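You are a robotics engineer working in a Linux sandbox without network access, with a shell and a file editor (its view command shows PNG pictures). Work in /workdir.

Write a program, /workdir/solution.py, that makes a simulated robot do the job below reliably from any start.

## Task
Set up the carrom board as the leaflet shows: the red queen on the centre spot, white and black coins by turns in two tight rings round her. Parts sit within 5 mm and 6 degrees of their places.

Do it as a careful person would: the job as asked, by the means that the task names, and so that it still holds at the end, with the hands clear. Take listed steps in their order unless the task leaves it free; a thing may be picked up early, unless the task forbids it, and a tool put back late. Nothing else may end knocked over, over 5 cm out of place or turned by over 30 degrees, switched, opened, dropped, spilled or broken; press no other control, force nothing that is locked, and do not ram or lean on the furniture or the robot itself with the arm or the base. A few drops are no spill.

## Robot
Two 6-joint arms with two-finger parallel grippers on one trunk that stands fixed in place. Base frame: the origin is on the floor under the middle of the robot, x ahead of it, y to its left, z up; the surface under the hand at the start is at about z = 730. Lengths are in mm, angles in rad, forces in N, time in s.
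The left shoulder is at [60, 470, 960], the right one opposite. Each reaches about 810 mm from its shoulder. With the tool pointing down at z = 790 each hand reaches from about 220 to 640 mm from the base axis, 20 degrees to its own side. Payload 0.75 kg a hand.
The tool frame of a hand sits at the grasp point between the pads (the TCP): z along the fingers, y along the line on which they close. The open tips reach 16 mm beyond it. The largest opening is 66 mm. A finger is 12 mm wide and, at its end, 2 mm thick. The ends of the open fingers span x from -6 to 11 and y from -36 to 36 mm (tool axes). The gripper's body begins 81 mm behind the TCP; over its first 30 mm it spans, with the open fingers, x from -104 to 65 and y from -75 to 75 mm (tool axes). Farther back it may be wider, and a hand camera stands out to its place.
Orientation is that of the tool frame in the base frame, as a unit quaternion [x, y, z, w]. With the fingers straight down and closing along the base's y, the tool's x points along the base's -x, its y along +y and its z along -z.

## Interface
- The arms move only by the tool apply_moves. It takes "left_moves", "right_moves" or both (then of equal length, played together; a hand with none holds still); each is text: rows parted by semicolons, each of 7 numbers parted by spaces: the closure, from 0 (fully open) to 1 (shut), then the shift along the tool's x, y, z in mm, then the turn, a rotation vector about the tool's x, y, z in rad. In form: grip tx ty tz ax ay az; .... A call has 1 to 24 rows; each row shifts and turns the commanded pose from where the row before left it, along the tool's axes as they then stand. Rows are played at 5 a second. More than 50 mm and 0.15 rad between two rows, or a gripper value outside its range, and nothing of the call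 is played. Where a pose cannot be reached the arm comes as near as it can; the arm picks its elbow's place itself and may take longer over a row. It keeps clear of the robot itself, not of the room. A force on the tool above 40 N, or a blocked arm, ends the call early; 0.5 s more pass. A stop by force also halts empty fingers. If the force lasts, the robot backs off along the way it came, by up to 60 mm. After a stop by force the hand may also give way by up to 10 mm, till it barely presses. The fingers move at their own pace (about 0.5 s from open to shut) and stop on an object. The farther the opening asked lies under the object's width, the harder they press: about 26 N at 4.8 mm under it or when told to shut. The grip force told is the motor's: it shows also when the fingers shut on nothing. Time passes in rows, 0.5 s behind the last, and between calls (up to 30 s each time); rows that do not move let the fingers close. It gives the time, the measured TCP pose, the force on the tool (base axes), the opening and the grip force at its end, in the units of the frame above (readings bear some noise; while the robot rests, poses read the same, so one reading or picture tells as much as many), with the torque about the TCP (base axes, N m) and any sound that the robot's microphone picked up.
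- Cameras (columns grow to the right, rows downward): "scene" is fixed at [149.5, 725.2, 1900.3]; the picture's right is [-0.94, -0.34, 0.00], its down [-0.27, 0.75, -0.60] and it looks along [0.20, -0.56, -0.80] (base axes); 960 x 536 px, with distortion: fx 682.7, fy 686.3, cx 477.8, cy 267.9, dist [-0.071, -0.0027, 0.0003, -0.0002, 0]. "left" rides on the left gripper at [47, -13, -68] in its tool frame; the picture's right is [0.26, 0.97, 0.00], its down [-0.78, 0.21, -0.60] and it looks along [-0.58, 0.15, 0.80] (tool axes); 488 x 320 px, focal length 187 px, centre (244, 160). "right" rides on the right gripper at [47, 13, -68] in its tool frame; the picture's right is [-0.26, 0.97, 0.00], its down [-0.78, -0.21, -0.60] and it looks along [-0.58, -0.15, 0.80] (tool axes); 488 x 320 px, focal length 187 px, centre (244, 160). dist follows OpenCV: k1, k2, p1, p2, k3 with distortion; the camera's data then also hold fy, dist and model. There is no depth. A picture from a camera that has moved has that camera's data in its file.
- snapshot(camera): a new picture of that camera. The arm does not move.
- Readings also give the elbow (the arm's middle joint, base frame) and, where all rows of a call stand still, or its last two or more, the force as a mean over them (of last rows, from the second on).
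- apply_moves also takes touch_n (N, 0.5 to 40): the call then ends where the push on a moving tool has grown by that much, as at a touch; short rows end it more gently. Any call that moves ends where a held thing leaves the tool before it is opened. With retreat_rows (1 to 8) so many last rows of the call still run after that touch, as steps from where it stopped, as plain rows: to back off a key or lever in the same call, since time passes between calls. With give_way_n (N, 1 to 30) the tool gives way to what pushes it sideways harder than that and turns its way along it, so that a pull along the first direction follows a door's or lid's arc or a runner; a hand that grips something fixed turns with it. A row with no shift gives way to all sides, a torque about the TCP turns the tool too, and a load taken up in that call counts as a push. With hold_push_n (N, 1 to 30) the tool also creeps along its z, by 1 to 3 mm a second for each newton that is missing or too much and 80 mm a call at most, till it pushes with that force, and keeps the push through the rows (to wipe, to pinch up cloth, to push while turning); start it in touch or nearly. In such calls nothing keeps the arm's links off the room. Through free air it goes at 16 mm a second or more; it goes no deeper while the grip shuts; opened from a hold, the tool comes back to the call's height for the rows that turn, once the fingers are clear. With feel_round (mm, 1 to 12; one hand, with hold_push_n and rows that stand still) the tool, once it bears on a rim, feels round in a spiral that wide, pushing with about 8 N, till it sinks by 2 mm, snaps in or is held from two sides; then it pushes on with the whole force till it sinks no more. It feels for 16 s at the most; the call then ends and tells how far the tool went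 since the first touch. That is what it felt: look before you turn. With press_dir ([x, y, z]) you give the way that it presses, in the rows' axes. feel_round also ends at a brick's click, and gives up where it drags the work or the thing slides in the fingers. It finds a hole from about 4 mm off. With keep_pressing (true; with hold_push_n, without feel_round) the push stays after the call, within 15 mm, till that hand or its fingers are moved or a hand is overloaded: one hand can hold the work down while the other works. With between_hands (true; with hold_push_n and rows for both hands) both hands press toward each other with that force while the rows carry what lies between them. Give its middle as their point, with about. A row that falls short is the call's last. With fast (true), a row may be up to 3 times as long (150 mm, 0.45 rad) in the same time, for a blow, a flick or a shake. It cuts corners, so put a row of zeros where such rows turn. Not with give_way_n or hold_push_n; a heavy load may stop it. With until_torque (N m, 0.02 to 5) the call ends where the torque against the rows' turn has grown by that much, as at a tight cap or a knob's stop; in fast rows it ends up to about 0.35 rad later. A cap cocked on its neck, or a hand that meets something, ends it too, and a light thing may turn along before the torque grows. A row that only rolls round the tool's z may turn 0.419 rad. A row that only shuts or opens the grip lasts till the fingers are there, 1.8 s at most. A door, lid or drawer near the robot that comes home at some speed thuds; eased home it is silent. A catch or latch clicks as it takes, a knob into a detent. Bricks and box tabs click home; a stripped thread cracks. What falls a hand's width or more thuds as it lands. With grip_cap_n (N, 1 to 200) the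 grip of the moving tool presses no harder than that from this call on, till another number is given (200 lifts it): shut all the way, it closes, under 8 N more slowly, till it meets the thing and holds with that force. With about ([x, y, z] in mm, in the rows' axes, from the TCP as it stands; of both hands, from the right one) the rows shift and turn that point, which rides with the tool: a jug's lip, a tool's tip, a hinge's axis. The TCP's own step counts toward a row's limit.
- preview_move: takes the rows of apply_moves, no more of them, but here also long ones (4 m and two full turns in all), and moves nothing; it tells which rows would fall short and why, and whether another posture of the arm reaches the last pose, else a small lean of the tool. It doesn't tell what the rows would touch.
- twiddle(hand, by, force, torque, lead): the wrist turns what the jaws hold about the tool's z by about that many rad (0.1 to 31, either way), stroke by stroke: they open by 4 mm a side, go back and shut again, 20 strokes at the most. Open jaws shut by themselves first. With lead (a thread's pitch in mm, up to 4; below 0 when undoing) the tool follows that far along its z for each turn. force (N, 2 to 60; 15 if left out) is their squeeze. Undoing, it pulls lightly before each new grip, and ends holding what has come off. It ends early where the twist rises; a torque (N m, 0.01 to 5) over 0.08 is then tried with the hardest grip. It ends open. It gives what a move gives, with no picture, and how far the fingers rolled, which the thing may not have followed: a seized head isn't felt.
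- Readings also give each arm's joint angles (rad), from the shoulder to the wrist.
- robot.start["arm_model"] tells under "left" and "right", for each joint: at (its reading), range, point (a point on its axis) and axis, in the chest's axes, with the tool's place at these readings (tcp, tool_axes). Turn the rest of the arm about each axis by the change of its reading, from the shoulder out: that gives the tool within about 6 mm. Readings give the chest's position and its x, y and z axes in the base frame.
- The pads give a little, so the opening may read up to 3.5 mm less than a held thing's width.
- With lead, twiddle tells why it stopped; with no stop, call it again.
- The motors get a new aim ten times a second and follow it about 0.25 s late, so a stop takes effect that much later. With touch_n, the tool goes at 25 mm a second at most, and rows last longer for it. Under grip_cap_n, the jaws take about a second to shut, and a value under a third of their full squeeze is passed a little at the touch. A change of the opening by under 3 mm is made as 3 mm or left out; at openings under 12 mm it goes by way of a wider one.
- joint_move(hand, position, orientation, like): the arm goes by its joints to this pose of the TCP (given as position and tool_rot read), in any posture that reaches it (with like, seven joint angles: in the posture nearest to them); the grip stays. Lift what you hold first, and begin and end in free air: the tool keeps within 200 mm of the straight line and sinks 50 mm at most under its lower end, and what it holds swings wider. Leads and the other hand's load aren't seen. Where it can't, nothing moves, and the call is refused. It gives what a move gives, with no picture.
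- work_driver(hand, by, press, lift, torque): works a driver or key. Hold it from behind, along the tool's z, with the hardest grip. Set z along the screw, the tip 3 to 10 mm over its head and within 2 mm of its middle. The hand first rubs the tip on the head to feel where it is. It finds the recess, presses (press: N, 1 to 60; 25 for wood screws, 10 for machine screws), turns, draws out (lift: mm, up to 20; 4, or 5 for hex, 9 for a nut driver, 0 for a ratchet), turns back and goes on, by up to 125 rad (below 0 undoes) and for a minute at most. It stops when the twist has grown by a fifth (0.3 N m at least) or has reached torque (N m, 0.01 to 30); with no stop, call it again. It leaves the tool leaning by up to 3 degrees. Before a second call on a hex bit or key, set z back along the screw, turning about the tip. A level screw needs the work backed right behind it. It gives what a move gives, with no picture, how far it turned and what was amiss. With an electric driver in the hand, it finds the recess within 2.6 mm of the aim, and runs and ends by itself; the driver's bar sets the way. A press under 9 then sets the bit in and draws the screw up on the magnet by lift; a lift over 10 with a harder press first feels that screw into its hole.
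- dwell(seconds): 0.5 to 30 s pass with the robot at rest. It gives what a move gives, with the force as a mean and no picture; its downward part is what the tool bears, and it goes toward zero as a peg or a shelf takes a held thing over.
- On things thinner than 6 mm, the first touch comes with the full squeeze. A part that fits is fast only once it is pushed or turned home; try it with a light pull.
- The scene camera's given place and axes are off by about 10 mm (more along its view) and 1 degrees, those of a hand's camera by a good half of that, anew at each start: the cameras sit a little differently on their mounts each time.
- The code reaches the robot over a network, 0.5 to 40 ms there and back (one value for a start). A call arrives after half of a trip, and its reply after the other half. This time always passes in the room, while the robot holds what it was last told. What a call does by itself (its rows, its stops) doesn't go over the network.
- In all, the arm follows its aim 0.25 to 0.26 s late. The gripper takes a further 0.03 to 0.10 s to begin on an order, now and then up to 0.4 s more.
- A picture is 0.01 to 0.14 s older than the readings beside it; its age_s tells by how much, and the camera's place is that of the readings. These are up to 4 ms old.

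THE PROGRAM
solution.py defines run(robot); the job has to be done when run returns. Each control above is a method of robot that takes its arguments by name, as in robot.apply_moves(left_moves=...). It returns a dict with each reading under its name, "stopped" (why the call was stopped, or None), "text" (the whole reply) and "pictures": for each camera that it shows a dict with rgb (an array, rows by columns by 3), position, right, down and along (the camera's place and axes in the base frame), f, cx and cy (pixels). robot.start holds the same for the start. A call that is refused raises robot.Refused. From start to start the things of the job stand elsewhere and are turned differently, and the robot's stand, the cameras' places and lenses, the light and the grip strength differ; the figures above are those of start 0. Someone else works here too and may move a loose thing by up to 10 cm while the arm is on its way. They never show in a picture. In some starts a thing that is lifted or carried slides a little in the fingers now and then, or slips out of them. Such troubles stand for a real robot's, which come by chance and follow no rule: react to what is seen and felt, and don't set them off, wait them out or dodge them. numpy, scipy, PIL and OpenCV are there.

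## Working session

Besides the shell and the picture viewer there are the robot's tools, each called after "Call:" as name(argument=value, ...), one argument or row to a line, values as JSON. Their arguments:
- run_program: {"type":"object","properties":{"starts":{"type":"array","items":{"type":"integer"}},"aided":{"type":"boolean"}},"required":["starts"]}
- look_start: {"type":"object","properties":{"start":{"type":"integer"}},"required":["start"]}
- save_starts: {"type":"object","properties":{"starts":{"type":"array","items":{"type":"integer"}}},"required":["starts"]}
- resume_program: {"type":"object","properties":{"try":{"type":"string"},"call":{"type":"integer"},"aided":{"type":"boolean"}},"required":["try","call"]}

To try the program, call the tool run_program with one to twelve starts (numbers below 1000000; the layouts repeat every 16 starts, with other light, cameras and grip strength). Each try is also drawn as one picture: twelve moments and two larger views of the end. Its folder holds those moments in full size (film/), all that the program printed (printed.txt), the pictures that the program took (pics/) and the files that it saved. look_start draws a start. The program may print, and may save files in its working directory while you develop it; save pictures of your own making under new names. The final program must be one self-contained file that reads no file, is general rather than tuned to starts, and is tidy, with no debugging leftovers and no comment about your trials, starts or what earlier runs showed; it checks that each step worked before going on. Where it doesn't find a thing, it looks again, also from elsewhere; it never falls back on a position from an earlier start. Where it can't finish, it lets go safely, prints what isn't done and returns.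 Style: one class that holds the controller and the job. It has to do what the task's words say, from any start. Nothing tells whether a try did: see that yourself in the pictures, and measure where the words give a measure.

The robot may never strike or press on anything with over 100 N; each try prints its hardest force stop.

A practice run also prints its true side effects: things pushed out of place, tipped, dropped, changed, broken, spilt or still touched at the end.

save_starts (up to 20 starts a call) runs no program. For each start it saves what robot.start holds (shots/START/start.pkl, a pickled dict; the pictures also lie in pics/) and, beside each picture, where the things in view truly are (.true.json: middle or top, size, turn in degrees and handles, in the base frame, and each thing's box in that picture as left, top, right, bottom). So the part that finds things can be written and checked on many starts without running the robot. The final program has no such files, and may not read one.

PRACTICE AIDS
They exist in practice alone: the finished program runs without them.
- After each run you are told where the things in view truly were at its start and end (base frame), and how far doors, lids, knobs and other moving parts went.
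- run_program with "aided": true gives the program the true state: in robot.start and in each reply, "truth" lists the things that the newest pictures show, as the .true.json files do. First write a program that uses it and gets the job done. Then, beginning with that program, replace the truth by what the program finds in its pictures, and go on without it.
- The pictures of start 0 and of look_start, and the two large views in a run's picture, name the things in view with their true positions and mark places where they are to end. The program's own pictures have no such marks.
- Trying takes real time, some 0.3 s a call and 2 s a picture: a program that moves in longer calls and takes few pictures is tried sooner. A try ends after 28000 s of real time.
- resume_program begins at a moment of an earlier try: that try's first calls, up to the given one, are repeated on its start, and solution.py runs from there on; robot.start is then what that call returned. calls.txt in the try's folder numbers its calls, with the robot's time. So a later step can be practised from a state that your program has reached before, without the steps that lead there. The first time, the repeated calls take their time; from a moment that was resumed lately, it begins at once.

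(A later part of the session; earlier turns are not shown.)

```bash
cd /workdir/src; cat x_drag2.py; cat mk.sh; cat dbg.py; ls ../runs; cat ../runs/023_start38/trials.txt | head -40
```

```text
class Exp(Dbg):
    def trial(s,coin,target,opening,offset,depth,extra,pace):
        far = distance(coin.at, s.shoulder("right")) > 640
        bearing = (s.straight_bearing if far else s.easy_bearing)("right", coin.at)
        forward = heading(bearing)
        seat = (0, 0, THICKNESS) - offset * forward
        stance = np.r_[coin.at + seat, bearing, s.least_tilt("right", coin.at, bearing) or MOST_TILT]
        s.opening["right"] = opening
        s.approach("right", stance, 14, 22)
        s.refit(s.look("right"), coin);c0=coin.at.copy()
        for short, height in ((3, 8), (0.5, 3), (0, -depth)):
            s.nudge("right", coin.at + seat - short * forward + (0, 0, height), 0.02, learn=False)
            s.look("right")
        h0=s.heel('right');lag0=(s.aim['right']-s.joints('right'))[1];f0=s.reading['right_contact_force'][2]
        s.nudge("right", h0+(target-c0)-(0,0,extra),pace, learn=False)
        v=s.look("right");h1=s.heel('right');lag1=(s.aim['right']-s.joints('right'))[1];f1=s.reading['right_contact_force'][2]
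        F=[f for f in s.find_coins(v,target,8,0.0)+[s.fit_coin(v,target,3.0)] if f];mid=max(F,key=lambda f:f.support) if F else None
        s.relax("right");s.withdraw("right", 0, 30);s.withdraw('right',14,0)
        coin.at=(c0+target)/2
        s.refit(s.look('right'),coin)
        d=at_height(h1-h0,0);u=d/np.linalg.norm(d);g=coin.at-c0
        print('T',opening,offset,depth,extra,pace,'dir %.0f'%np.degrees(np.arccos(u@forward)),'hand %.1f got %.1f side %.1f'%(np.linalg.norm(d),g@u,np.cross(u,g)[2]),'z %.1f %.1f lag %.0f %.0f f %.0f %.0f'%(h0[2],h1[2],1e3*lag0,1e3*lag1,f0,f1),'seen',mid and '%.1f/%.2f'%((mid.at-c0)@u,mid.support),file=s.g,flush=True)
    def work(s):
        s.g=open('trials.txt','w')
        while not s.laid(s.places[0]) or not s.laid(s.places[1]):
            try: s.advance()
            except Interrupted: s.recover()
        coin=s.laid(s.places[1]);rng=np.random.default_rng(1)
        home=np.array([25.0,0,0])
        try:
            s.drag(coin,home)
        except Interrupted: s.recover()
        P=[(o,f,d,e,p) for o,f in ((5,5.5),(14,8.5)) for d,e in ((2,0),(3,1),(5,3)) for p in (0.005,0.05)]*3
        for k,p in enumerate(P):
            try:
                coin=min([c for c in s.coins if c.kind=='black'],key=lambda c:distance(c.at,home))
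                way=home+4*heading(rng.uniform(0,7))-coin.at;way[2]=0
                s.phase='drag';s.trial(coin,coin.at+6*way/np.linalg.norm(way),*p)
            except Interrupted as e:
                print('T',p,e,file=s.g,flush=True);s.recover()
        raise SystemExit
Dbg=Exp
#!/bin/bash
# mk.sh [limit|final]
cd /workdir/src
if [ "$1" = final ]; then cat p1.py p2.py p3.py p4.py > ../solution.py
else (cat p1.py p2.py p3.py p4.py dbg.py; echo "LIMIT=${1:-99999}") > ../solution.py; fi
python3 -m py_compile ../solution.py && echo built


import pickle, time, traceback, sys
np.set_printoptions(precision=1,suppress=True,linewidth=220,sign=' ')
class Counted:
    def __init__(s,r): s.r=r;s.n=0;s.start=r.start;s.Refused=r.Refused;s.truth=None
    def __getattr__(s,k):
        f=getattr(s.r,k)
        def g(**kw):
            s.n+=1;x=f(**kw)
            if k=='snapshot': s.truth=x.get('truth')
            return x
        return g
class Dbg(Carrom):
    def __init__(s,r):
        s.f=open('log.txt','w');s.V=[];s.phase='';s.t0=time.time();s.ev=[];super().__init__(r)
    def L(s,*a):
        print(s.robot.n,*a,file=s.f,flush=True)
    def picture(s,h):
        v=super().picture(h);s.V.append(dict(n=s.robot.n,hand=h,phase=s.phase,f=v.focal,fits=[],width=s.width(h),q=s.joints(h),held=s.held[h] and s.held[h].kind,truth=s.robot.truth));s.rec(v);return v
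    def rec(s,v):
        s.V[-1].update(camera=v.camera,on=v.on_board,tool=s.tool(v.hand),mount=s.mount(v.hand),state=s.state.copy(),coins=[(c.kind,c.at) for c in s.coins])
    def look(s,h):
        a=s.heel(h);v=super().look(h);s.rec(v);st=s.stance(h)
        s.L('   look',int(v.on_board),'heel',st[:3],np.degrees(st[3:]),'corr',st[:3]-a);return v
    def find_board(s,v,least):
        ok=super().find_board(v,least);s.rec(v);s.L('find_board',ok,s.state[BASE][2:]*[57.3,1,1,1]);return ok
    def fit_mount(s,v,E):
        ok=super().fit_mount(v,E);s.L('mount',ok,s.mount(v.hand)[:3,3],np.array([(project(v,s.mount(v.hand),p)-u)@n for p,u,n in E]));return ok
    def fit_coin(s,v,guess,*a,**k):
        c=super().fit_coin(v,guess,*a,**k)
        if c: s.V[-1]['fits'].append((c.kind,guess,c.at,c.support))
        return c
    def refit(s,v,coin,*a):
        s.V[-1]['refit']=(coin.kind,coin.at,a);super().refit(v,coin,*a);d=coin.at-s.heel(v.hand);b=s.stance(v.hand)[3];F=s.V[-1]['fits']
        s.L('     coin',coin.at,'rel',np.array([d@heading(b),d@heading(b+np.pi/2),d[2]]),'sup %.2f'%(F and F[0][3] or 0))
    def note_coins(s,v,*a):
        s.V[-1]['note']=a;old=list(s.coins);super().note_coins(v,*a);F=[c for c in s.coins if not any(c is o for o in old)];s.L('     seen',' '.join('%s%.1f,%.1f,%.0f(%.1f)'%(k.kind[0],*k.at,k.support) for k in F))
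    def errs(s):
        return ' '.join('%s%.1f'%(p.kind[0],distance(s.laid(p).at,p.at)) if s.laid(p) else '-' for p in s.places)
    def inspect(s):
        s.phase='inspect';super().inspect();s.L('STATE',s.errs(),'| loose',''.join(sorted(c.kind[0] for c in s.loose_coins())))
    def drive(s,h,path,learn=True):
        q0=s.true_joints(h);super().drive(h,path,learn);q=s.true_joints(h)
        s.L('  drive',h[0],len(path),'goal',s.heel(h,path[-1]),'err',s.heel(h)-s.heel(h,path[-1]),'dq',np.round(1e3*(path[-1]-q0)).astype(int),'lag',np.round(1e3*(s.aim[h]-s.joints(h))).astype(int))
    def set_opening(s,h,w):
        super().set_opening(h,w);s.L('  opening',h[0],w,s.width(h),s.reading[h+'_grip_force'])
    def order(s,h,/,*a,**k):
        try: super().order(h,*a,**k)
        except Interrupted as e:
            s.L('STOP',str(e)[:90],s.heel(h));raise
    def pick(s,h,coin,st):
        s.phase='pick';s.L('PICK',h,coin.kind,coin.at,np.degrees(st[3:]),'up'*coin.tilted,'t',s.reading['clock'],round(time.time()-s.t0));super().pick(h,coin,st)
    def advance(s):
        if s.robot.n>LIMIT: raise SystemExit
        return super().advance()
    def lay(s,p):
        s.phase='lay';s.L('LAY',p.at);super().lay(p)
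    def put_aside(s,h):
        s.phase='aside';s.L('ASIDE',h);super().put_aside(h)
    def drag(s,c,t):
        s.phase='drag';s.L('DRAG',c.kind,c.at,t);s.ev.append('drag%d'%s.robot.n);super().drag(c,t)
    def search(s,k):
        s.phase='search';s.L('SEARCH',k,s.count(k),s.last_seen[k]);s.ev.append('search%d'%s.robot.n);super().search(k)
    def recover(s):
        s.phase='recover';s.L('RECOVER');s.ev.append('recover%d'%s.robot.n);super().recover()
def run(robot):
    c=Dbg(Counted(robot))
    try: c.set_up()
    except SystemExit: pass
    except BaseException: traceback.print_exc(file=sys.stdout)
    pickle.dump(c.V,open('views.pkl','wb'))
    print('calls',c.robot.n,'real',round(time.time()-c.t0),'err',c.errs(),'|',*c.ev)
002_start1
003_start1
004_start1
005_start1
005_start6
006_start1
006_start9
007_start1
008_start1
009_start1
010_start1
010_start2
010_start3
010_start6
011_start1
012_start3
012_start9
013_start3
013_start9
014_start3
014_start9
015_start9
016_start2
016_start6
016_start8
016_start9
017_start16
017_start19
018_start0
018_start1
018_start3
018_start4
018_start6
018_start8
019_start10
019_start4
019_start5
019_start7
020_start10
020_start11
020_start12
020_start13
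020_start5
020_start7
021_start14
021_start15
021_start2
021_start22
021_start24
021_start9
022_start25
022_start34
022_start38
022_start40
022_start41
023_start19
023_start38
023_start41
T 5 5.5 2 0 0.005 dir 179 hand 7.1 got -0.2 side -0.0 z 8.3 8.2 lag -15 -59 f 5 -8 seen 0.1/0.54
T 5 5.5 2 0 0.05 dir 166 hand 6.5 got -0.3 side 0.5 z 5.9 7.6 lag -14 -66 f 5 -5 seen -0.1/0.48
T 5 5.5 3 1 0.005 dir 177 hand 2.2 got 0.4 side 0.0 z 6.0 5.8 lag -14 -20 f 7 3 seen 0.3/0.42
T 5 5.5 3 1 0.05 dir 176 hand 2.2 got 0.5 side -0.0 z 6.0 5.8 lag -9 -13 f 6 3 seen 0.3/0.42
T 5 5.5 5 3 0.005 dir 180 hand 4.1 got 0.2 side 0.1 z 5.9 5.9 lag -8 -14 f 9 5 seen 0.3/0.47
T 5 5.5 5 3 0.05 dir 180 hand 3.4 got -0.7 side 0.2 z 5.7 5.9 lag -13 -19 f 6 4 seen -0.8/0.42
T 14 8.5 2 0 0.005 dir 167 hand 7.8 got 1.5 side 0.5 z 6.0 4.7 lag -20 -59 f 4 -9 seen 1.6/0.53
T 14 8.5 2 0 0.05 dir 179 hand 7.4 got 1.0 side 0.3 z 5.8 4.9 lag -16 -61 f 8 -7 seen 1.2/0.63
T 14 8.5 3 1 0.005 dir 162 hand 3.3 got 0.5 side 1.5 z 5.8 5.6 lag -12 -18 f 9 5 seen 0.9/0.33
T 14 8.5 3 1 0.05 dir 174 hand 2.9 got 0.2 side 1.3 z 5.6 5.5 lag -14 -20 f 9 6 seen 0.3/0.33
T 14 8.5 5 3 0.005 dir 173 hand 6.0 got -2.8 side 0.5 z 5.2 2.0 lag -16 -22 f 7 7 seen -2.6/0.57
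T 14 8.5 5 3 0.05 dir 173 hand 7.5 got -3.8 side 0.5 z 5.3 0.9 lag -18 -24 f 5 4 seen None
T 5 5.5 2 0 0.005 dir 175 hand 6.0 got 0.1 side 0.2 z 5.9 6.4 lag -19 -65 f 8 -6 seen 0.3/0.57
T 5 5.5 2 0 0.05 dir 172 hand 8.5 got -1.3 side -0.1 z 5.7 5.1 lag -26 -59 f 7 -6 seen -1.1/0.59
T 5 5.5 3 1 0.005 dir 178 hand 3.0 got -0.1 side 0.1 z 5.6 5.8 lag -19 -25 f 9 7 seen -0.1/0.47
T 5 5.5 3 1 0.05 dir 173 hand 2.7 got -0.1 side 0.0 z 5.9 5.7 lag -23 -29 f 7 4 seen -0.4/0.46
T 5 5.5 5 3 0.005 dir 177 hand 3.2 got 1.2 side 0.1 z 5.7 5.5 lag -27 -30 f 10 4 seen 0.4/0.46
T 5 5.5 5 3 0.05 dir 175 hand 4.3 got 0.4 side 0.5 z 5.8 6.1 lag -21 -25 f 10 6 seen 0.5/0.30
T 14 8.5 2 0 0.005 dir 178 hand 9.3 got 0.5 side 0.1 z 6.2 2.8 lag -29 -69 f 4 -7 seen 0.6/0.68
T 14 8.5 2 0 0.05 dir 175 hand 8.6 got -2.1 side -0.6 z 4.7 0.6 lag -28 -73 f 7 -8 seen -2.1/0.69
T 14 8.5 3 1 0.005 dir 167 hand 6.7 got -2.7 side 0.9 z 4.3 -0.3 lag -23 -32 f 7 4 seen None
T 14 8.5 3 1 0.05 dir 173 hand 4.9 got -2.8 side -0.4 z 4.9 1.6 lag -24 -31 f 6 2 seen -2.6/0.62
T 14 8.5 5 3 0.005 dir 171 hand 6.5 got -2.0 side 0.4 z 4.6 0.4 lag -24 -32 f 6 4 seen -1.8/0.63
T 14 8.5 5 3 0.05 dir 163 hand 5.2 got -1.9 side 0.9 z 4.5 1.0 lag -25 -31 f 7 4 seen -1.7/0.65
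T 5 5.5 2 0 0.005 dir 171 hand 6.1 got 1.7 side -0.1 z 5.9 6.3 lag -31 -70 f 8 -7 seen 1.6/0.52
T 5 5.5 2 0 0.05 dir 153 hand 4.9 got -0.5 side 0.3 z 5.7 6.5 lag -27 -79 f 4 -6 seen -0.5/0.52
T 5 5.5 3 1 0.005 dir 176 hand 2.3 got 0.3 side 0.3 z 5.7 5.9 lag -31 -37 f 10 4 seen -0.0/0.34
T 5 5.5 3 1 0.05 dir 179 hand 4.3 got 0.9 side 0.1 z 5.7 5.6 lag -32 -33 f 11 7 seen 0.7/0.32
T 5 5.5 5 3 0.005 dir 174 hand 3.8 got 0.1 side 0.3 z 5.6 6.2 lag -26 -32 f 10 8 seen -0.1/0.36
T 5 5.5 5 3 0.05 dir 178 hand 2.9 got -0.6 side 0.3 z 5.7 5.9 lag -26 -32 f 9 9 seen -0.9/0.29
T 14 8.5 2 0 0.005 dir 179 hand 7.4 got -0.3 side -0.1 z 4.9 1.6 lag -33 -85 f 7 -10 seen -0.5/0.62
T 14 8.5 2 0 0.05 dir 172 hand 8.4 got -2.3 side -0.6 z 3.1 -0.8 lag -41 -89 f 7 -8 seen -2.2/0.63
T 14 8.5 3 1 0.005 dir 167 hand 5.6 got -1.1 side -0.1 z 4.8 0.4 lag -33 -42 f 8 4 seen -0.7/0.66
T 14 8.5 3 1 0.05 dir 172 hand 8.1 got -3.6 side -0.0 z 3.3 -2.4 lag -42 -48 f 6 2 seen None
T 14 8.5 5 3 0.005 dir 176 hand 4.9 got -5.8 side -0.4 z 1.1 -2.4 lag -40 -46 f 8 2 seen None
T 14 8.5 5 3 0.05 dir 177 hand 6.2 got -4.7 side -0.3 z 2.2 -2.3 lag -37 -43 f 8 4 seen None
```

```bash
cd /workdir/src; cp p1.py old/p1_023.py; cp p2.py old/p2_023.py; cp p3.py old/p3_023.py; cp p4.py old/p4_023.py; ./mk.sh; df -h /workdir | tail -1; du -sh ../runs
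```

```text
built
/dev/vda        252G  6.4G   75G   8% /
3.4G	../runs
```

Call:
run_program(
  starts=[54,56,57,42,43,44,45,46],
)

```text
start 54: the program ran to its end; ended at 903 s after 724 calls; force stops 0; side effects: none; picture: runs/024_start54/film.png
truly, at the start (base frame, mm): carrom board middle [590.0, -81.0, 744.0], turned -90.0 degrees; red queen middle [609.0, 307.0, 740.0], turned 0.0 degrees; white carrom coin middle [408.0, 244.0, 740.0], turned 0.0 degrees; white carrom coin middle [458.0, 248.0, 740.0], turned 0.0 degrees; white carrom coin middle [511.0, 247.0, 740.0], turned 0.0 degrees; white carrom coin middle [558.0, 249.0, 740.0], turned 0.0 degrees; white carrom coin middle [612.0, 246.0, 740.0], turned 0.0 degrees; white carrom coin middle [409.0, 305.0, 740.0], turned 0.0 degrees; white carrom coin middle [461.0, 305.0, 740.0], turned 0.0 degrees; white carrom coin middle [509.0, 304.0, 740.0], turned 0.0 degrees; white carrom coin middle [561.0, 307.0, 740.0], turned 0.0 degrees; black carrom coin middle [399.0, -514.0, 740.0], turned 8.0 degrees; black carrom coin middle [453.0, -504.0, 740.0], turned 8.0 degrees; black carrom coin middle [502.0, -496.0, 740.0], turned 8.0 degrees; black carrom coin middle [549.0, -487.0, 740.0], turned 8.0 degrees; black carrom coin middle [599.0, -482.0, 740.0], turned 8.0 degrees
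truly, at the end (base frame, mm): carrom board middle [594.0, -78.0, 744.0], turned -90.0 degrees; red queen middle [595.0, -78.0, 748.0], turned -41.0 degrees; white carrom coin middle [564.0, -133.0, 748.0], turned -8.0 degrees; white carrom coin middle [532.0, -78.0, 748.0], turned -6.0 degrees; white carrom coin middle [625.0, -78.0, 748.0], turned -25.0 degrees; white carrom coin middle [564.0, -24.0, 748.0], turned -37.0 degrees; white carrom coin middle [624.0, -26.0, 748.0], turned -46.0 degrees; white carrom coin middle [626.0, -132.0, 748.0], turned -7.0 degrees; white carrom coin middle [579.0, -106.0, 748.0], turned -14.0 degrees; white carrom coin middle [578.0, -52.0, 748.0], turned -21.0 degrees; white carrom coin middle [655.0, -78.0, 748.0], turned -39.0 degrees; black carrom coin middle [549.0, -104.0, 748.0], turned 20.0 degrees; black carrom coin middle [565.0, -79.0, 748.0], turned 25.0 degrees; black carrom coin middle [642.0, -105.0, 748.0], turned 34.0 degrees; black carrom coin middle [594.0, -24.0, 748.0], turned 36.0 degrees; black carrom coin middle [641.0, -52.0, 748.0], turned 38.0 degrees
Beginning anew: a white coin is no longer where it was seen.
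The board is set up; no coin is more than 1.8 mm off.
calls 724 real 559 err w1.0 b0.2 b0.5 b0.3 w0.6 w1.7 w0.3 w0.5 r1.0 b1.6 b0.8 b1.8 b0.7 w0.6 w0.7 w1.1 b1.2 b0.7 w1.1 | search52 search54 recover281

start 56: the program ran to its end; ended at 872 s after 698 calls; force stops 0; side effects: none; picture: runs/024_start56/film.png
truly, at the start (base frame, mm): carrom board middle [588.0, -147.0, 744.0], turned -90.0 degrees; red queen middle [594.0, 254.0, 740.0], turned -6.0 degrees; white carrom coin middle [388.0, 211.0, 740.0], turned -6.0 degrees; white carrom coin middle [438.0, 210.0, 740.0], turned -6.0 degrees; white carrom coin middle [491.0, 203.0, 740.0], turned -6.0 degrees; white carrom coin middle [538.0, 201.0, 740.0], turned -6.0 degrees; white carrom coin middle [591.0, 193.0, 740.0], turned -6.0 degrees; white carrom coin middle [395.0, 272.0, 740.0], turned -6.0 degrees; white carrom coin middle [446.0, 266.0, 740.0], turned -6.0 degrees; white carrom coin middle [494.0, 261.0, 740.0], turned -6.0 degrees; white carrom coin middle [545.0, 258.0, 740.0], turned -6.0 degrees; black carrom coin middle [374.0, -541.0, 740.0], turned 2.0 degrees; black carrom coin middle [428.0, -537.0, 740.0], turned 2.0 degrees; black carrom coin middle [478.0, -535.0, 740.0], turned 2.0 degrees; black carrom coin middle [526.0, -530.0, 740.0], turned 2.0 degrees; black carrom coin middle [575.0, -531.0, 740.0], turned 2.0 degrees
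truly, at the end (base frame, mm): carrom board middle [593.0, -141.0, 744.0], turned -90.0 degrees; red queen middle [592.0, -140.0, 748.0], turned -43.0 degrees; white carrom coin middle [627.0, -194.0, 748.0], turned -7.0 degrees; white carrom coin middle [577.0, -167.0, 748.0], turned -8.0 degrees; white carrom coin middle [623.0, -140.0, 748.0], turned -31.0 degrees; white carrom coin middle [655.0, -140.0, 748.0], turned -40.0 degrees; white carrom coin middle [623.0, -88.0, 748.0], turned -43.0 degrees; white carrom coin middle [532.0, -141.0, 748.0], turned -9.0 degrees; white carrom coin middle [577.0, -114.0, 748.0], turned -15.0 degrees; white carrom coin middle [563.0, -88.0, 748.0], turned -29.0 degrees; white carrom coin middle [563.0, -195.0, 748.0], turned -39.0 degrees; black carrom coin middle [593.0, -193.0, 748.0], turned 18.0 degrees; black carrom coin middle [562.0, -140.0, 748.0], turned 15.0 degrees; black carrom coin middle [639.0, -166.0, 748.0], turned 26.0 degrees; black carrom coin middle [593.0, -89.0, 748.0], turned 33.0 degrees; black carrom coin middle [641.0, -114.0, 748.0], turned 38.0 degrees
Beginning anew: the left arm: stopped in row 20 (left hand): the held thing left the tool; the commanded pose is now the measured one.
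The board is set up; no coin is more than 2.5 mm off.
calls 698 real 556 err w1.1 b1.6 b1.2 b0.5 w0.8 w0.6 w1.3 w1.1 r1.7 b1.8 b1.2 b1.1 b0.5 w1.1 w0.4 w2.5 b1.3 b1.7 w0.9 | search52 search54 recover266

start 57: the program ran to its end; ended at 259 s after 189 calls; force stops 0; side effects: none; picture: runs/024_start57/film.png
truly, at the start (base frame, mm): carrom board middle [638.0, -97.0, 744.0], turned -90.0 degrees; red queen middle [665.0, 313.0, 740.0], turned -12.0 degrees; white carrom coin middle [455.0, 295.0, 740.0], turned -12.0 degrees; white carrom coin middle [505.0, 288.0, 740.0], turned -12.0 degrees; white carrom coin middle [556.0, 275.0, 740.0], turned -12.0 degrees; white carrom coin middle [603.0, 267.0, 740.0], turned -12.0 degrees; white carrom coin middle [654.0, 253.0, 740.0], turned -12.0 degrees; white carrom coin middle [469.0, 355.0, 740.0], turned -12.0 degrees; white carrom coin middle [519.0, 343.0, 740.0], turned -12.0 degrees; white carrom coin middle [566.0, 332.0, 740.0], turned -12.0 degrees; white carrom coin middle [617.0, 324.0, 740.0], turned -12.0 degrees; black carrom coin middle [452.0, -516.0, 740.0], turned 8.0 degrees; black carrom coin middle [506.0, -506.0, 740.0], turned 8.0 degrees; black carrom coin middle [555.0, -498.0, 740.0], turned 8.0 degrees; black carrom coin middle [602.0, -489.0, 740.0], turned 8.0 degrees; black carrom coin middle [652.0, -484.0, 740.0], turned 8.0 degrees
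truly, at the end (base frame, mm): carrom board middle [638.0, -97.0, 744.0], turned -90.0 degrees; red queen middle [665.0, 313.0, 740.0], turned -12.0 degrees; white carrom coin middle [455.0, 295.0, 740.0], turned -12.0 degrees; white carrom coin middle [505.0, 288.0, 740.0], turned -12.0 degrees; white carrom coin middle [556.0, 275.0, 740.0], turned -12.0 degrees; white carrom coin middle [603.0, 267.0, 740.0], turned -12.0 degrees; white carrom coin middle [670.0, -44.0, 748.0], turned -60.0 degrees; white carrom coin middle [469.0, 355.0, 740.0], turned -12.0 degrees; white carrom coin middle [519.0, 343.0, 740.0], turned -12.0 degrees; white carrom coin middle [566.0, 332.0, 740.0], turned -12.0 degrees; white carrom coin middle [617.0, 324.0, 740.0], turned -12.0 degrees; black carrom coin middle [452.0, -516.0, 740.0], turned 8.0 degrees; black carrom coin middle [506.0, -506.0, 740.0], turned 8.0 degrees; black carrom coin middle [555.0, -498.0, 740.0], turned 8.0 degrees; black carrom coin middle [602.0, -489.0, 740.0], turned 8.0 degrees; black carrom coin middle [652.0, -484.0, 740.0], turned 8.0 degrees
Giving up: a black coin was not found.
Not done: the black coin at [ 46.  27.] mm from the centre spot.
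Not done: the black coin at [  0.  53.] mm from the centre spot.
Not done: the black coin at [ 15.  27.] mm from the centre spot.
Not done: the white coin at [ 62.   0.] mm from the centre spot.
Not done: the white coin at [-31.  53.] mm from the centre spot.
Not done: the white coin at [ 31.   0.] mm from the centre spot.
Not done: the white coin at [-15.  27.] mm from the centre spot.
Not done: the red coin at [ 0.  0.] mm from the centre spot.
Not done: the black coin at [ 46. -27.] mm from the centre spot.
Not done: the black coin at [-46.  27.] mm from the centre spot.
Not done: the black coin at [-31.   0.] mm from the centre spot.
Not done: the black coin at [ 15. -27.] mm from the centre spot.
Not done: the white coin at [-15. -27.] mm from the centre spot.
Not done: the white coin at [-62.   0.] mm from the centre spot.
Not done: the white coin at [ 31. -53.] mm from the centre spot.
Not done: the black coin at [-46. -27.] mm from the centre spot.
Not done: the black coin at [ -0. -53.] mm from the centre spot.
Not done: the white coin at [-31. -53.] mm from the centre spot.
calls 189 real 146 err w0.6 - - - - - - - - - - - - - - - - - - | search52 search142

start 42: the program ran to its end; ended at 884 s after 697 calls; force stops 0; side effects: none; picture: runs/024_start42/film.png
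truly, at the start (base frame, mm): carrom board middle [538.0, -97.0, 744.0], turned -90.0 degrees; red queen middle [544.0, 291.0, 740.0], turned 1.0 degrees; white carrom coin middle [344.0, 226.0, 740.0], turned 1.0 degrees; white carrom coin middle [395.0, 230.0, 740.0], turned 1.0 degrees; white carrom coin middle [447.0, 230.0, 740.0], turned 1.0 degrees; white carrom coin middle [495.0, 233.0, 740.0], turned 1.0 degrees; white carrom coin middle [548.0, 230.0, 740.0], turned 1.0 degrees; white carrom coin middle [344.0, 287.0, 740.0], turned 1.0 degrees; white carrom coin middle [396.0, 288.0, 740.0], turned 1.0 degrees; white carrom coin middle [445.0, 287.0, 740.0], turned 1.0 degrees; white carrom coin middle [496.0, 291.0, 740.0], turned 1.0 degrees; black carrom coin middle [330.0, -533.0, 740.0], turned 7.0 degrees; black carrom coin middle [383.0, -524.0, 740.0], turned 7.0 degrees; black carrom coin middle [433.0, -518.0, 740.0], turned 7.0 degrees; black carrom coin middle [480.0, -510.0, 740.0], turned 7.0 degrees; black carrom coin middle [530.0, -506.0, 740.0], turned 7.0 degrees
truly, at the end (base frame, mm): carrom board middle [540.0, -95.0, 744.0], turned -90.0 degrees; red queen middle [540.0, -96.0, 748.0], turned -41.0 degrees; white carrom coin middle [573.0, -147.0, 748.0], turned -2.0 degrees; white carrom coin middle [510.0, -148.0, 748.0], turned -14.0 degrees; white carrom coin middle [573.0, -96.0, 748.0], turned -22.0 degrees; white carrom coin middle [510.0, -41.0, 748.0], turned -46.0 degrees; white carrom coin middle [571.0, -40.0, 748.0], turned -41.0 degrees; white carrom coin middle [479.0, -95.0, 748.0], turned -6.0 degrees; white carrom coin middle [525.0, -121.0, 748.0], turned -23.0 degrees; white carrom coin middle [524.0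, -67.0, 748.0], turned -40.0 degrees; white carrom coin middle [603.0, -93.0, 748.0], turned -37.0 degrees; black carrom coin middle [540.0, -148.0, 748.0], turned 7.0 degrees; black carrom coin middle [494.0, -69.0, 748.0], turned 23.0 degrees; black carrom coin middle [555.0, -68.0, 748.0], turned 23.0 degrees; black carrom coin middle [494.0, -122.0, 748.0], turned 29.0 degrees; black carrom coin middle [587.0, -67.0, 748.0], turned 36.0 degrees
The board is set up; no coin is more than 2.4 mm off.
calls 697 real 547 err w1.2 b0.8 b0.6 b0.7 w1.8 w1.4 w1.7 w1.5 r1.2 b2.4 b1.2 b0.5 b1.5 w0.6 w0.8 w1.7 b0.4 b0.7 w0.2 | search52 search54

start 43: the program ran to its end; ended at 891 s after 708 calls; force stops 0; side effects: none; picture: runs/024_start43/film.png
truly, at the start (base frame, mm): carrom board middle [538.0, -147.0, 744.0], turned -90.0 degrees; red queen middle [532.0, 255.0, 740.0], turned -8.0 degrees; white carrom coin middle [324.0, 219.0, 740.0], turned -8.0 degrees; white carrom coin middle [374.0, 217.0, 740.0], turned -8.0 degrees; white carrom coin middle [427.0, 208.0, 740.0], turned -8.0 degrees; white carrom coin middle [474.0, 204.0, 740.0], turned -8.0 degrees; white carrom coin middle [527.0, 194.0, 740.0], turned -8.0 degrees; white carrom coin middle [333.0, 280.0, 740.0], turned -8.0 degrees; white carrom coin middle [385.0, 273.0, 740.0], turned -8.0 degrees; white carrom coin middle [432.0, 266.0, 740.0], turned -8.0 degrees; white carrom coin middle [484.0, 262.0, 740.0], turned -8.0 degrees; black carrom coin middle [339.0, -553.0, 740.0], turned 1.0 degrees; black carrom coin middle [394.0, -550.0, 740.0], turned 1.0 degrees; black carrom coin middle [444.0, -549.0, 740.0], turned 1.0 degrees; black carrom coin middle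 [492.0, -546.0, 740.0], turned 1.0 degrees; black carrom coin middle [541.0, -547.0, 740.0], turned 1.0 degrees
truly, at the end (base frame, mm): carrom board middle [539.0, -146.0, 744.0], turned -90.0 degrees; red queen middle [541.0, -146.0, 748.0], turned -43.0 degrees; white carrom coin middle [572.0, -199.0, 748.0], turned -9.0 degrees; white carrom coin middle [525.0, -171.0, 748.0], turned -21.0 degrees; white carrom coin middle [525.0, -120.0, 748.0], turned -25.0 degrees; white carrom coin middle [509.0, -93.0, 748.0], turned -46.0 degrees; white carrom coin middle [571.0, -92.0, 748.0], turned -43.0 degrees; white carrom coin middle [478.0, -146.0, 748.0], turned -15.0 degrees; white carrom coin middle [509.0, -199.0, 748.0], turned -39.0 degrees; white carrom coin middle [571.0, -146.0, 748.0], turned -39.0 degrees; white carrom coin middle [601.0, -145.0, 748.0], turned -40.0 degrees; black carrom coin middle [541.0, -200.0, 748.0], turned 12.0 degrees; black carrom coin middle [494.0, -172.0, 748.0], turned 19.0 degrees; black carrom coin middle [555.0, -172.0, 748.0], turned 23.0 degrees; black carrom coin middle [509.0, -146.0, 748.0], turned 32.0 degrees; black carrom coin middle [586.0, -118.0, 748.0], turned 36.0 degrees
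Beginning anew: a white coin is no longer where it was seen.
The board is set up; no coin is more than 1.7 mm off.
calls 708 real 560 err w1.0 b0.5 b1.1 b0.5 w1.3 w0.4 w0.3 w0.4 r0.9 b1.7 b0.6 b0.5 b0.3 w1.5 w0.6 w1.6 b1.0 b1.7 w0.5 | search52 search54 recover490

start 44: the program ran to its end; ended at 880 s after 691 calls; force stops 0; side effects: none; picture: runs/024_start44/film.png
truly, at the start (base frame, mm): carrom board middle [539.0, -99.0, 744.0], turned -92.0 degrees; red queen middle [556.0, 311.0, 740.0], turned -4.0 degrees; white carrom coin middle [351.0, 262.0, 740.0], turned -4.0 degrees; white carrom coin middle [401.0, 263.0, 740.0], turned -4.0 degrees; white carrom coin middle [454.0, 258.0, 740.0], turned -4.0 degrees; white carrom coin middle [501.0, 257.0, 740.0], turned -4.0 degrees; white carrom coin middle [555.0, 250.0, 740.0], turned -4.0 degrees; white carrom coin middle [356.0, 323.0, 740.0], turned -4.0 degrees; white carrom coin middle [408.0, 320.0, 740.0], turned -4.0 degrees; white carrom coin middle [456.0, 315.0, 740.0], turned -4.0 degrees; white carrom coin middle [507.0, 315.0, 740.0], turned -4.0 degrees; black carrom coin middle [353.0, -524.0, 740.0], turned 4.0 degrees; black carrom coin middle [407.0, -518.0, 740.0], turned 4.0 degrees; black carrom coin middle [457.0, -514.0, 740.0], turned 4.0 degrees; black carrom coin middle [505.0, -508.0, 740.0], turned 4.0 degrees; black carrom coin middle [554.0, -507.0, 740.0], turned 4.0 degrees
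truly, at the end (base frame, mm): carrom board middle [541.0, -97.0, 744.0], turned -92.0 degrees; red queen middle [541.0, -98.0, 748.0], turned -48.0 degrees; white carrom coin middle [508.0, -150.0, 748.0], turned -14.0 degrees; white carrom coin middle [480.0, -95.0, 748.0], turned -26.0 degrees; white carrom coin middle [572.0, -98.0, 748.0], turned -26.0 degrees; white carrom coin middle [512.0, -42.0, 748.0], turned -46.0 degrees; white carrom coin middle [574.0, -46.0, 748.0], turned -46.0 degrees; white carrom coin middle [570.0, -152.0, 748.0], turned -18.0 degrees; white carrom coin middle [525.0, -124.0, 748.0], turned -25.0 degrees; white carrom coin middle [527.0, -71.0, 748.0], turned -40.0 degrees; white carrom coin middle [601.0, -101.0, 748.0], turned -41.0 degrees; black carrom coin middle [540.0, -150.0, 748.0], turned 9.0 degrees; black carrom coin middle [495.0, -68.0, 748.0], turned 17.0 degrees; black carrom coin middle [494.0, -122.0, 748.0], turned 18.0 degrees; black carrom coin middle [544.0, -44.0, 748.0], turned 23.0 degrees; black carrom coin middle [588.0, -73.0, 748.0], turned 33.0 degrees
The board is set up; no coin is more than 1.6 mm off.
calls 691 real 536 err w0.3 b0.1 b0.6 b0.5 w1.0 w1.5 w1.5 w0.9 r0.1 b0.9 b0.8 b0.4 b0.4 w0.8 w0.1 w0.9 b1.1 b1.6 w0.4 | search52 search56

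start 45: the program ran to its end; ended at 895 s after 707 calls; force stops 0; side effects: none; picture: runs/024_start45/film.png
truly, at the start (base frame, mm): carrom board middle [538.0, -97.0, 744.0], turned -90.0 degrees; red queen middle [542.0, 298.0, 740.0], turned -9.0 degrees; white carrom coin middle [333.0, 267.0, 740.0], turned -9.0 degrees; white carrom coin middle [384.0, 263.0, 740.0], turned -9.0 degrees; white carrom coin middle [436.0, 254.0, 740.0], turned -9.0 degrees; white carrom coin middle [483.0, 249.0, 740.0], turned -9.0 degrees; white carrom coin middle [535.0, 238.0, 740.0], turned -9.0 degrees; white carrom coin middle [344.0, 327.0, 740.0], turned -9.0 degrees; white carrom coin middle [395.0, 319.0, 740.0], turned -9.0 degrees; white carrom coin middle [442.0, 311.0, 740.0], turned -9.0 degrees; white carrom coin middle [493.0, 306.0, 740.0], turned -9.0 degrees; black carrom coin middle [357.0, -496.0, 740.0], turned 5.0 degrees; black carrom coin middle [411.0, -489.0, 740.0], turned 5.0 degrees; black carrom coin middle [460.0, -485.0, 740.0], turned 5.0 degrees; black carrom coin middle [508.0, -479.0, 740.0], turned 5.0 degrees; black carrom coin middle [558.0, -476.0, 740.0], turned 5.0 degrees
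truly, at the end (base frame, mm): carrom board middle [539.0, -96.0, 744.0], turned -90.0 degrees; red queen middle [539.0, -97.0, 748.0], turned -48.0 degrees; white carrom coin middle [570.0, -150.0, 748.0], turned -18.0 degrees; white carrom coin middle [524.0, -123.0, 748.0], turned -23.0 degrees; white carrom coin middle [570.0, -96.0, 748.0], turned -33.0 degrees; white carrom coin middle [600.0, -96.0, 748.0], turned -42.0 degrees; white carrom coin middle [508.0, -149.0, 748.0], turned -42.0 degrees; black carrom coin middle [555.0, -122.0, 748.0], turned 11.0 degrees; black carrom coin middle [554.0, -69.0, 748.0], turned 22.0 degrees; black carrom coin middle [538.0, -149.0, 748.0], turned 37.0 degrees; black carrom coin middle [585.0, -123.0, 748.0], turned 10.0 degrees; white coin tray middle [438.0, 282.0, 737.0], turned -9.0 degrees; black coin tray middle [457.0, -457.0, 737.0], turned 4.0 degrees
The board is set up; no coin is more than 1.3 mm off.
calls 707 real 540 err w0.3 b0.7 b1.3 b1.1 w0.4 w0.9 w0.2 w0.5 r0.1 b0.3 b0.7 b0.5 b1.0 w0.7 w1.1 w0.7 b1.3 b0.7 w0.7 | search52 search54 search407 search457

start 46: the program ran to its end; ended at 890 s after 687 calls; force stops 0; side effects: none; picture: runs/024_start46/film.png
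truly, at the start (base frame, mm): carrom board middle [538.0, -97.0, 744.0], turned -90.0 degrees; red queen middle [535.0, 308.0, 740.0], turned -7.0 degrees; white carrom coin middle [328.0, 270.0, 740.0], turned -7.0 degrees; white carrom coin middle [378.0, 268.0, 740.0], turned -7.0 degrees; white carrom coin middle [430.0, 260.0, 740.0], turned -7.0 degrees; white carrom coin middle [477.0, 256.0, 740.0], turned -7.0 degrees; white carrom coin middle [530.0, 247.0, 740.0], turned -7.0 degrees; white carrom coin middle [336.0, 331.0, 740.0], turned -7.0 degrees; white carrom coin middle [388.0, 325.0, 740.0], turned -7.0 degrees; white carrom coin middle [436.0, 317.0, 740.0], turned -7.0 degrees; white carrom coin middle [487.0, 314.0, 740.0], turned -7.0 degrees; black carrom coin middle [323.0, -498.0, 740.0], turned -1.0 degrees; black carrom coin middle [377.0, -496.0, 740.0], turned -1.0 degrees; black carrom coin middle [427.0, -497.0, 740.0], turned -1.0 degrees; black carrom coin middle [475.0, -495.0, 740.0], turned -1.0 degrees; black carrom coin middle [525.0, -498.0, 740.0], turned -1.0 degrees
truly, at the end (base frame, mm): carrom board middle [539.0, -96.0, 744.0], turned -90.0 degrees; white carrom coin middle [508.0, -149.0, 748.0], turned -9.0 degrees; white carrom coin middle [571.0, -149.0, 748.0], turned -21.0 degrees; white carrom coin middle [570.0, -95.0, 748.0], turned -42.0 degrees; white carrom coin middle [600.0, -95.0, 748.0], turned -43.0 degrees; black carrom coin middle [539.0, -148.0, 748.0], turned -5.0 degrees; black carrom coin middle [585.0, -121.0, 748.0], turned 12.0 degrees; black carrom coin middle [554.0, -122.0, 748.0], turned -6.0 degrees; black carrom coin middle [585.0, -69.0, 748.0], turned 7.0 degrees; white coin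 tray middle [433.0, 289.0, 737.0], turned -7.0 degrees; black coin tray middle [426.0, -467.0, 737.0], turned -1.0 degrees
Beginning anew: a black coin is no longer where it was seen.
The board is set up; no coin is more than 2.7 mm off.
calls 687 real 556 err w2.7 b1.0 b0.7 b0.8 w1.1 w1.0 w0.6 w0.9 r1.2 b1.3 b0.6 b0.8 b0.4 w0.7 w1.9 w0.6 b0.4 b1.4 w1.2 | search52 search58 recover128
```

```bash
cd /workdir/src; grep -n -E "SEARCH|seen|PICK|LAY|STATE|mount|find_board|RECOVER" ../runs/024_start57/log.txt | cut -c1-220; cat pic.py; ls ../runs/024_start57/pics | sed -n '1,200p' | tr '\n' ' '
```

```text
2:4 find_board True [   3.9 -647.    84.8 -744. ]
11:18 mount True [ 47.5  16.7 -58.9] [-0.   0.  -0.1  0.2 -0.  -0.4  0.  -0.2 -0.1  0.5  0.2  0.1  0.   0.  -0.2 -0.   0.   0.1  0.  -0.2  0.  -0.2  0.1  0.3]
13:20 find_board True [   3.8 -652.    75.3 -743.9]
29:41 mount True [ 47.8 -11.3 -68.4] [ 0.3  0.  -0.5  1.4  0.2 -0.3 -0.3 -0.1 -0.1 -0.1  0.2 -0.   0.3  0.  -0.5  0.2  0.2 -0.3  0.3 -0.  -0.2 -0.1  0.2  0.3]
31:43 find_board True [  -0.4 -631.9  102.1 -743.8]
41:52      seen 
42:52 STATE - - - - - - - - - - - - - - - - - - - | loose 
43:52 SEARCH black 0 [ -90. -350.    0.]
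46:54      seen 
49:56      seen 
52:58      seen 
55:60      seen w-183.3,-417.9,-4(0.8) w-93.4,-340.0,-10(0.7) w-133.6,-405.8,-11(0.6) w-145.6,-346.6,-10(0.5)
58:62      seen w-192.0,-357.0,-11(0.8) w-186.9,-415.7,-12(0.7)
61:64      seen 
64:66      seen w12.1,-384.5,-10(0.5) w-36.5,-389.9,-9(0.5)
67:68      seen 
70:70      seen 
73:72      seen 
76:74      seen 
79:76      seen 
82:78      seen 
86:81      seen 
89:83      seen 
92:85      seen 
95:87      seen w-180.3,393.4,-9(1.0) w-166.4,453.7,-9(0.9) w-78.2,373.7,-7(0.9) w-129.9,386.5,-9(0.9) w-114.3,440.4,-4(0.9) w-31.7,366.0,-7(0.8) w19.4,352.0,-5(0.8) r33.0,414.1,-14(0.7) w-68.3,429.9,-6(0.6) w-17.0,422.8
98:89      seen w-177.0,393.5,-8(0.9) w-75.1,374.2,-7(0.8) w-27.7,366.4,-7(0.6) w-163.0,453.1,-6(0.6) w-64.6,431.3,-7(0.5) w-126.5,386.7,-8(0.4)
101:91      seen w-19.9,420.5,-6(1.0) w-34.8,364.7,-7(0.9) w16.9,350.3,-7(0.8) w-82.2,372.9,-9(0.8) r26.2,411.9,-14(0.8)
104:93      seen w-112.5,443.4,-5(0.9) w-15.6,424.1,-5(0.9) w-65.9,431.7,-6(0.8) w-76.0,375.0,-7(0.8) w-127.6,387.3,-8(0.7) w-178.0,393.3,-9(0.7) w-29.9,367.3,-7(0.5)
107:95      seen w-175.4,394.8,-8(0.9) w-161.6,455.6,-5(0.8) w-111.3,444.5,-7(0.6)
110:97      seen w18.1,350.5,-8(0.8) r27.5,408.2,-14(0.7) w-34.5,363.7,-10(0.6)
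111:97 PICK left white [ 18.1 350.5  -8. ] [-38.2  18.9]  t 126.7 70
132:112 PICK right white [-135.6   92.     0.1] [ 64.1  18.9]  t 146.6 82
145:121 LAY [ 30.8  53.3   0. ]
173:142      seen w30.6,53.8,0(0.7)
174:142 STATE w0.5 - - - - - - - - - - - - - - - - - - | loose rwwwwwwwwwwwww
175:142 SEARCH black 0 [ -90. -350.    0.]
178:144      seen 
181:146      seen 
184:148      seen 
187:150      seen w-94.8,-340.4,-11(0.7) w-185.8,-418.2,-6(0.7) w-134.4,-407.2,-10(0.6) w-146.0,-349.2,-8(0.5)
190:152      seen w-192.8,-358.5,-12(0.7) w-187.5,-417.6,-11(0.7)
193:154      seen 
196:156      seen w-36.8,-390.8,-9(0.5) w12.4,-386.5,-8(0.4)
199:158      seen 
202:160      seen 
205:162      seen 
208:164      seen 
211:166      seen w31.4,53.5,0(0.7)
214:168      seen 
218:171      seen 
221:173      seen w31.2,52.8,-0(0.7)
224:175      seen 
227:177      seen w-129.9,384.7,-8(1.0) w-180.1,391.6,-9(1.0) w-167.1,452.6,-11(1.0) w-114.9,439.8,-7(0.9) w-78.5,372.1,-7(0.9) w-31.9,364.4,-8(0.8) r32.8,412.5,-15(0.7) w-68.6,428.5,-7(0.5) w-17.3,421.1,-9(0.5)
230:179      seen w-177.2,393.6,-8(0.9) w-75.9,374.5,-6(0.8) w-163.4,453.3,-6(0.8) w-29.5,366.8,-5(0.7) w-64.9,431.8,-7(0.6) w-126.7,387.2,-9(0.5)
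233:181      seen w-20.2,420.0,-7(0.9) w-35.7,364.4,-9(0.9) w-82.4,372.4,-9(0.9) r25.6,411.7,-16(0.8)
236:183      seen w-16.4,424.2,-4(1.0) w-113.5,442.2,-8(0.8) w-66.3,431.6,-5(0.8) w-179.0,392.3,-10(0.8) w-76.4,374.9,-6(0.7) w-128.7,385.3,-10(0.7) w-30.3,366.2,-7(0.5)
239:185      seen w-175.8,395.9,-8(0.9) w-162.3,456.1,-5(0.9) w-112.1,445.3,-6(0.5)
242:187      seen r27.8,407.0,-13(0.8) w-34.4,362.2,-9(0.6)
import sys,pickle,os,glob
sys.path.insert(0,'/workdir/dev')
exec(open('/workdir/src/p1.py').read()+open('/workdir/src/p2.py').read()+open('/workdir/src/p3.py').read()+open('/workdir/src/p4.py').read())
from sheet import sheet
np.set_printoptions(precision=2,suppress=True,linewidth=180)
def views(run):
    V=pickle.load(open(f'/workdir/runs/{run}/views.pkl','rb'))
    F=sorted([f for f in glob.glob(f'/workdir/runs/{run}/pics/*.png') if '/000_' not in f],key=lambda f:int(os.path.basename(f).split('_')[0]))
    for v,f in zip(V,F): v['file']=f
    return {v['n']:v for v in V if 'file' in v}
def rgb(run,v): return cv2.imread(v['file'])[...,::-1].copy()
def replay(run,v):
    c=Carrom.__new__(Carrom);c.marks,c.mark_normals,c.mark_kinds,c.mark_sights=board_marks()
    c.robot=SimpleNamespace(snapshot=lambda camera:{'pictures':{camera:dict(rgb=rgb(run,v),f=v['f'],cx=244,cy=160)}})
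    c.camera=lambda h:v['camera'];c.mount=lambda h:v['mount'];c.width=lambda h:v['width'];c.tool=lambda h:v['tool']
    c.queen_laid=True;c.coins=[SimpleNamespace(kind=k,at=a) for k,a in v['coins']];c.held={v['hand']:v['held']}
    return c,c.picture(v['hand'])
def dots(im,U,col,k,o):
    for u in U:
        cv2.circle(im,tuple(int(x) for x in np.clip((u-o+.5)*k-.5,-9,9999).round()),1 if k>2 else 0,col,-1)
if __name__=='__main__':
    run=sys.argv[1];V=views(run);ims=[];mode=sys.argv[2]
    k,o,sz,cols={'z':(3,np.array([140,20]),(200,170),3),'f':(1,np.array([0,0]),(488,320),4),'m':(2,np.array([110,0]),(260,200),3)}[mode[0]]
    for n in sys.argv[3:]:
        for n in([m for m in V if int(n.split('-')[0])<=m<=int(n.split('-')[-1])]):
            v=V[n];c,view=replay(run,v)
            im=cv2.resize(rgb(run,v)[o[1]:o[1]+sz[1],o[0]:o[0]+sz[0]],None,fx=k,fy=k,interpolation=cv2.INTER_CUBIC)
            if 'o' in mode:
                for kind,g,at,s in v['fits']:
                    if at is not None: dots(im,c.rings(view,at,[14.3])[:,0],{'white':(0,0,255),'black':(255,255,0),'red':(0,255,255)}[kind],k,o)
                if v['on']: dots(im,project(view,view.camera,c.marks),(0,255,0),k,o)
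            cv2.putText(im,str(n),(5,im.shape[0]-8),0,0.7,(0,255,255),2);ims.append(im)
    sheet(ims,min(cols,len(ims)))
000_left.json 000_left.png 000_right.json 000_right.png 000_scene.json 000_scene.png 005_right.json 005_right.png 008_right.json 008_right.png 010_right.json 010_right.png 013_right.json 013_right.png 016_right.json 016_right.png 018_right.json 018_right.png 021_right.json 021_right.png 023_right.json 023_right.png 025_right.json 025_right.png 028_right.json 028_right.png 030_right.json 030_right.png 036_left.json 036_left.png 038_left.json 038_left.png 040_left.json 040_left.png 043_left.json 043_left.png 046_left.json 046_left.png 048_left.json 048_left.png 050_left.json 050_left.png 053_left.json 053_left.png 055_left.json 055_left.png 057_left.json 057_left.png 061_right.json 061_right.png 064_right.json 064_right.png 066_right.json 066_right.png 068_right.json 068_right.png 071_right.json 071_right.png 073_right.json 073_right.png 076_right.json 076_right.png 078_right.json 078_right.png 081_right.json 081_right.png 083_right.json 083_right.png 086_right.json 086_right.png 088_right.json 088_right.png 091_right.json 091_right.png 093_right.json 093_right.png 097_left.json 097_left.png 099_left.json 099_left.png 102_left.json 102_left.png 104_left.json 104_left.png 106_left.json 106_left.png 109_left.json 109_left.png 111_left.json 111_left.png 113_left.json 113_left.png 116_left.json 116_left.png 118_left.json 118_left.png 120_left.json 120_left.png 122_left.json 122_left.png 128_left.json 128_left.png 133_left.json 133_left.png 137_right.json 137_right.png 139_right.json 139_right.png 141_right.json 141_right.png 146_right.json 146_right.png 151_right.json 151_right.png 155_right.json 155_right.png 157_right.json 157_right.png 159_right.json 159_right.png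 162_right.json 162_right.png 164_right.json 164_right.png 167_right.json 167_right.png 170_right.json 170_right.png 172_right.json 172_right.png 174_right.json 174_right.png 176_right.json 176_right.png 178_right.json 178_right.png 181_right.json 181_right.png 183_right.json 183_right.png 185_right.json 185_right.png 187_right.json 187_right.png 190_right.json 190_right.png 192_right.json 192_right.png 194_right.json 194_right.png 197_right.json 197_right.png 200_left.json 200_left.png 202_left.json 202_left.png 204_left.json 204_left.png 207_left.json 207_left.png 209_left.json 209_left.png 211_left.json 211_left.png 213_left.json 213_left.png 215_left.json 215_left.png 218_left.json 218_left.png 
```

```bash
cd /workdir/src; python3 pic.py 024_start57 f 52 54 56 58 60 62 66 87
```

```text
(no output)
```

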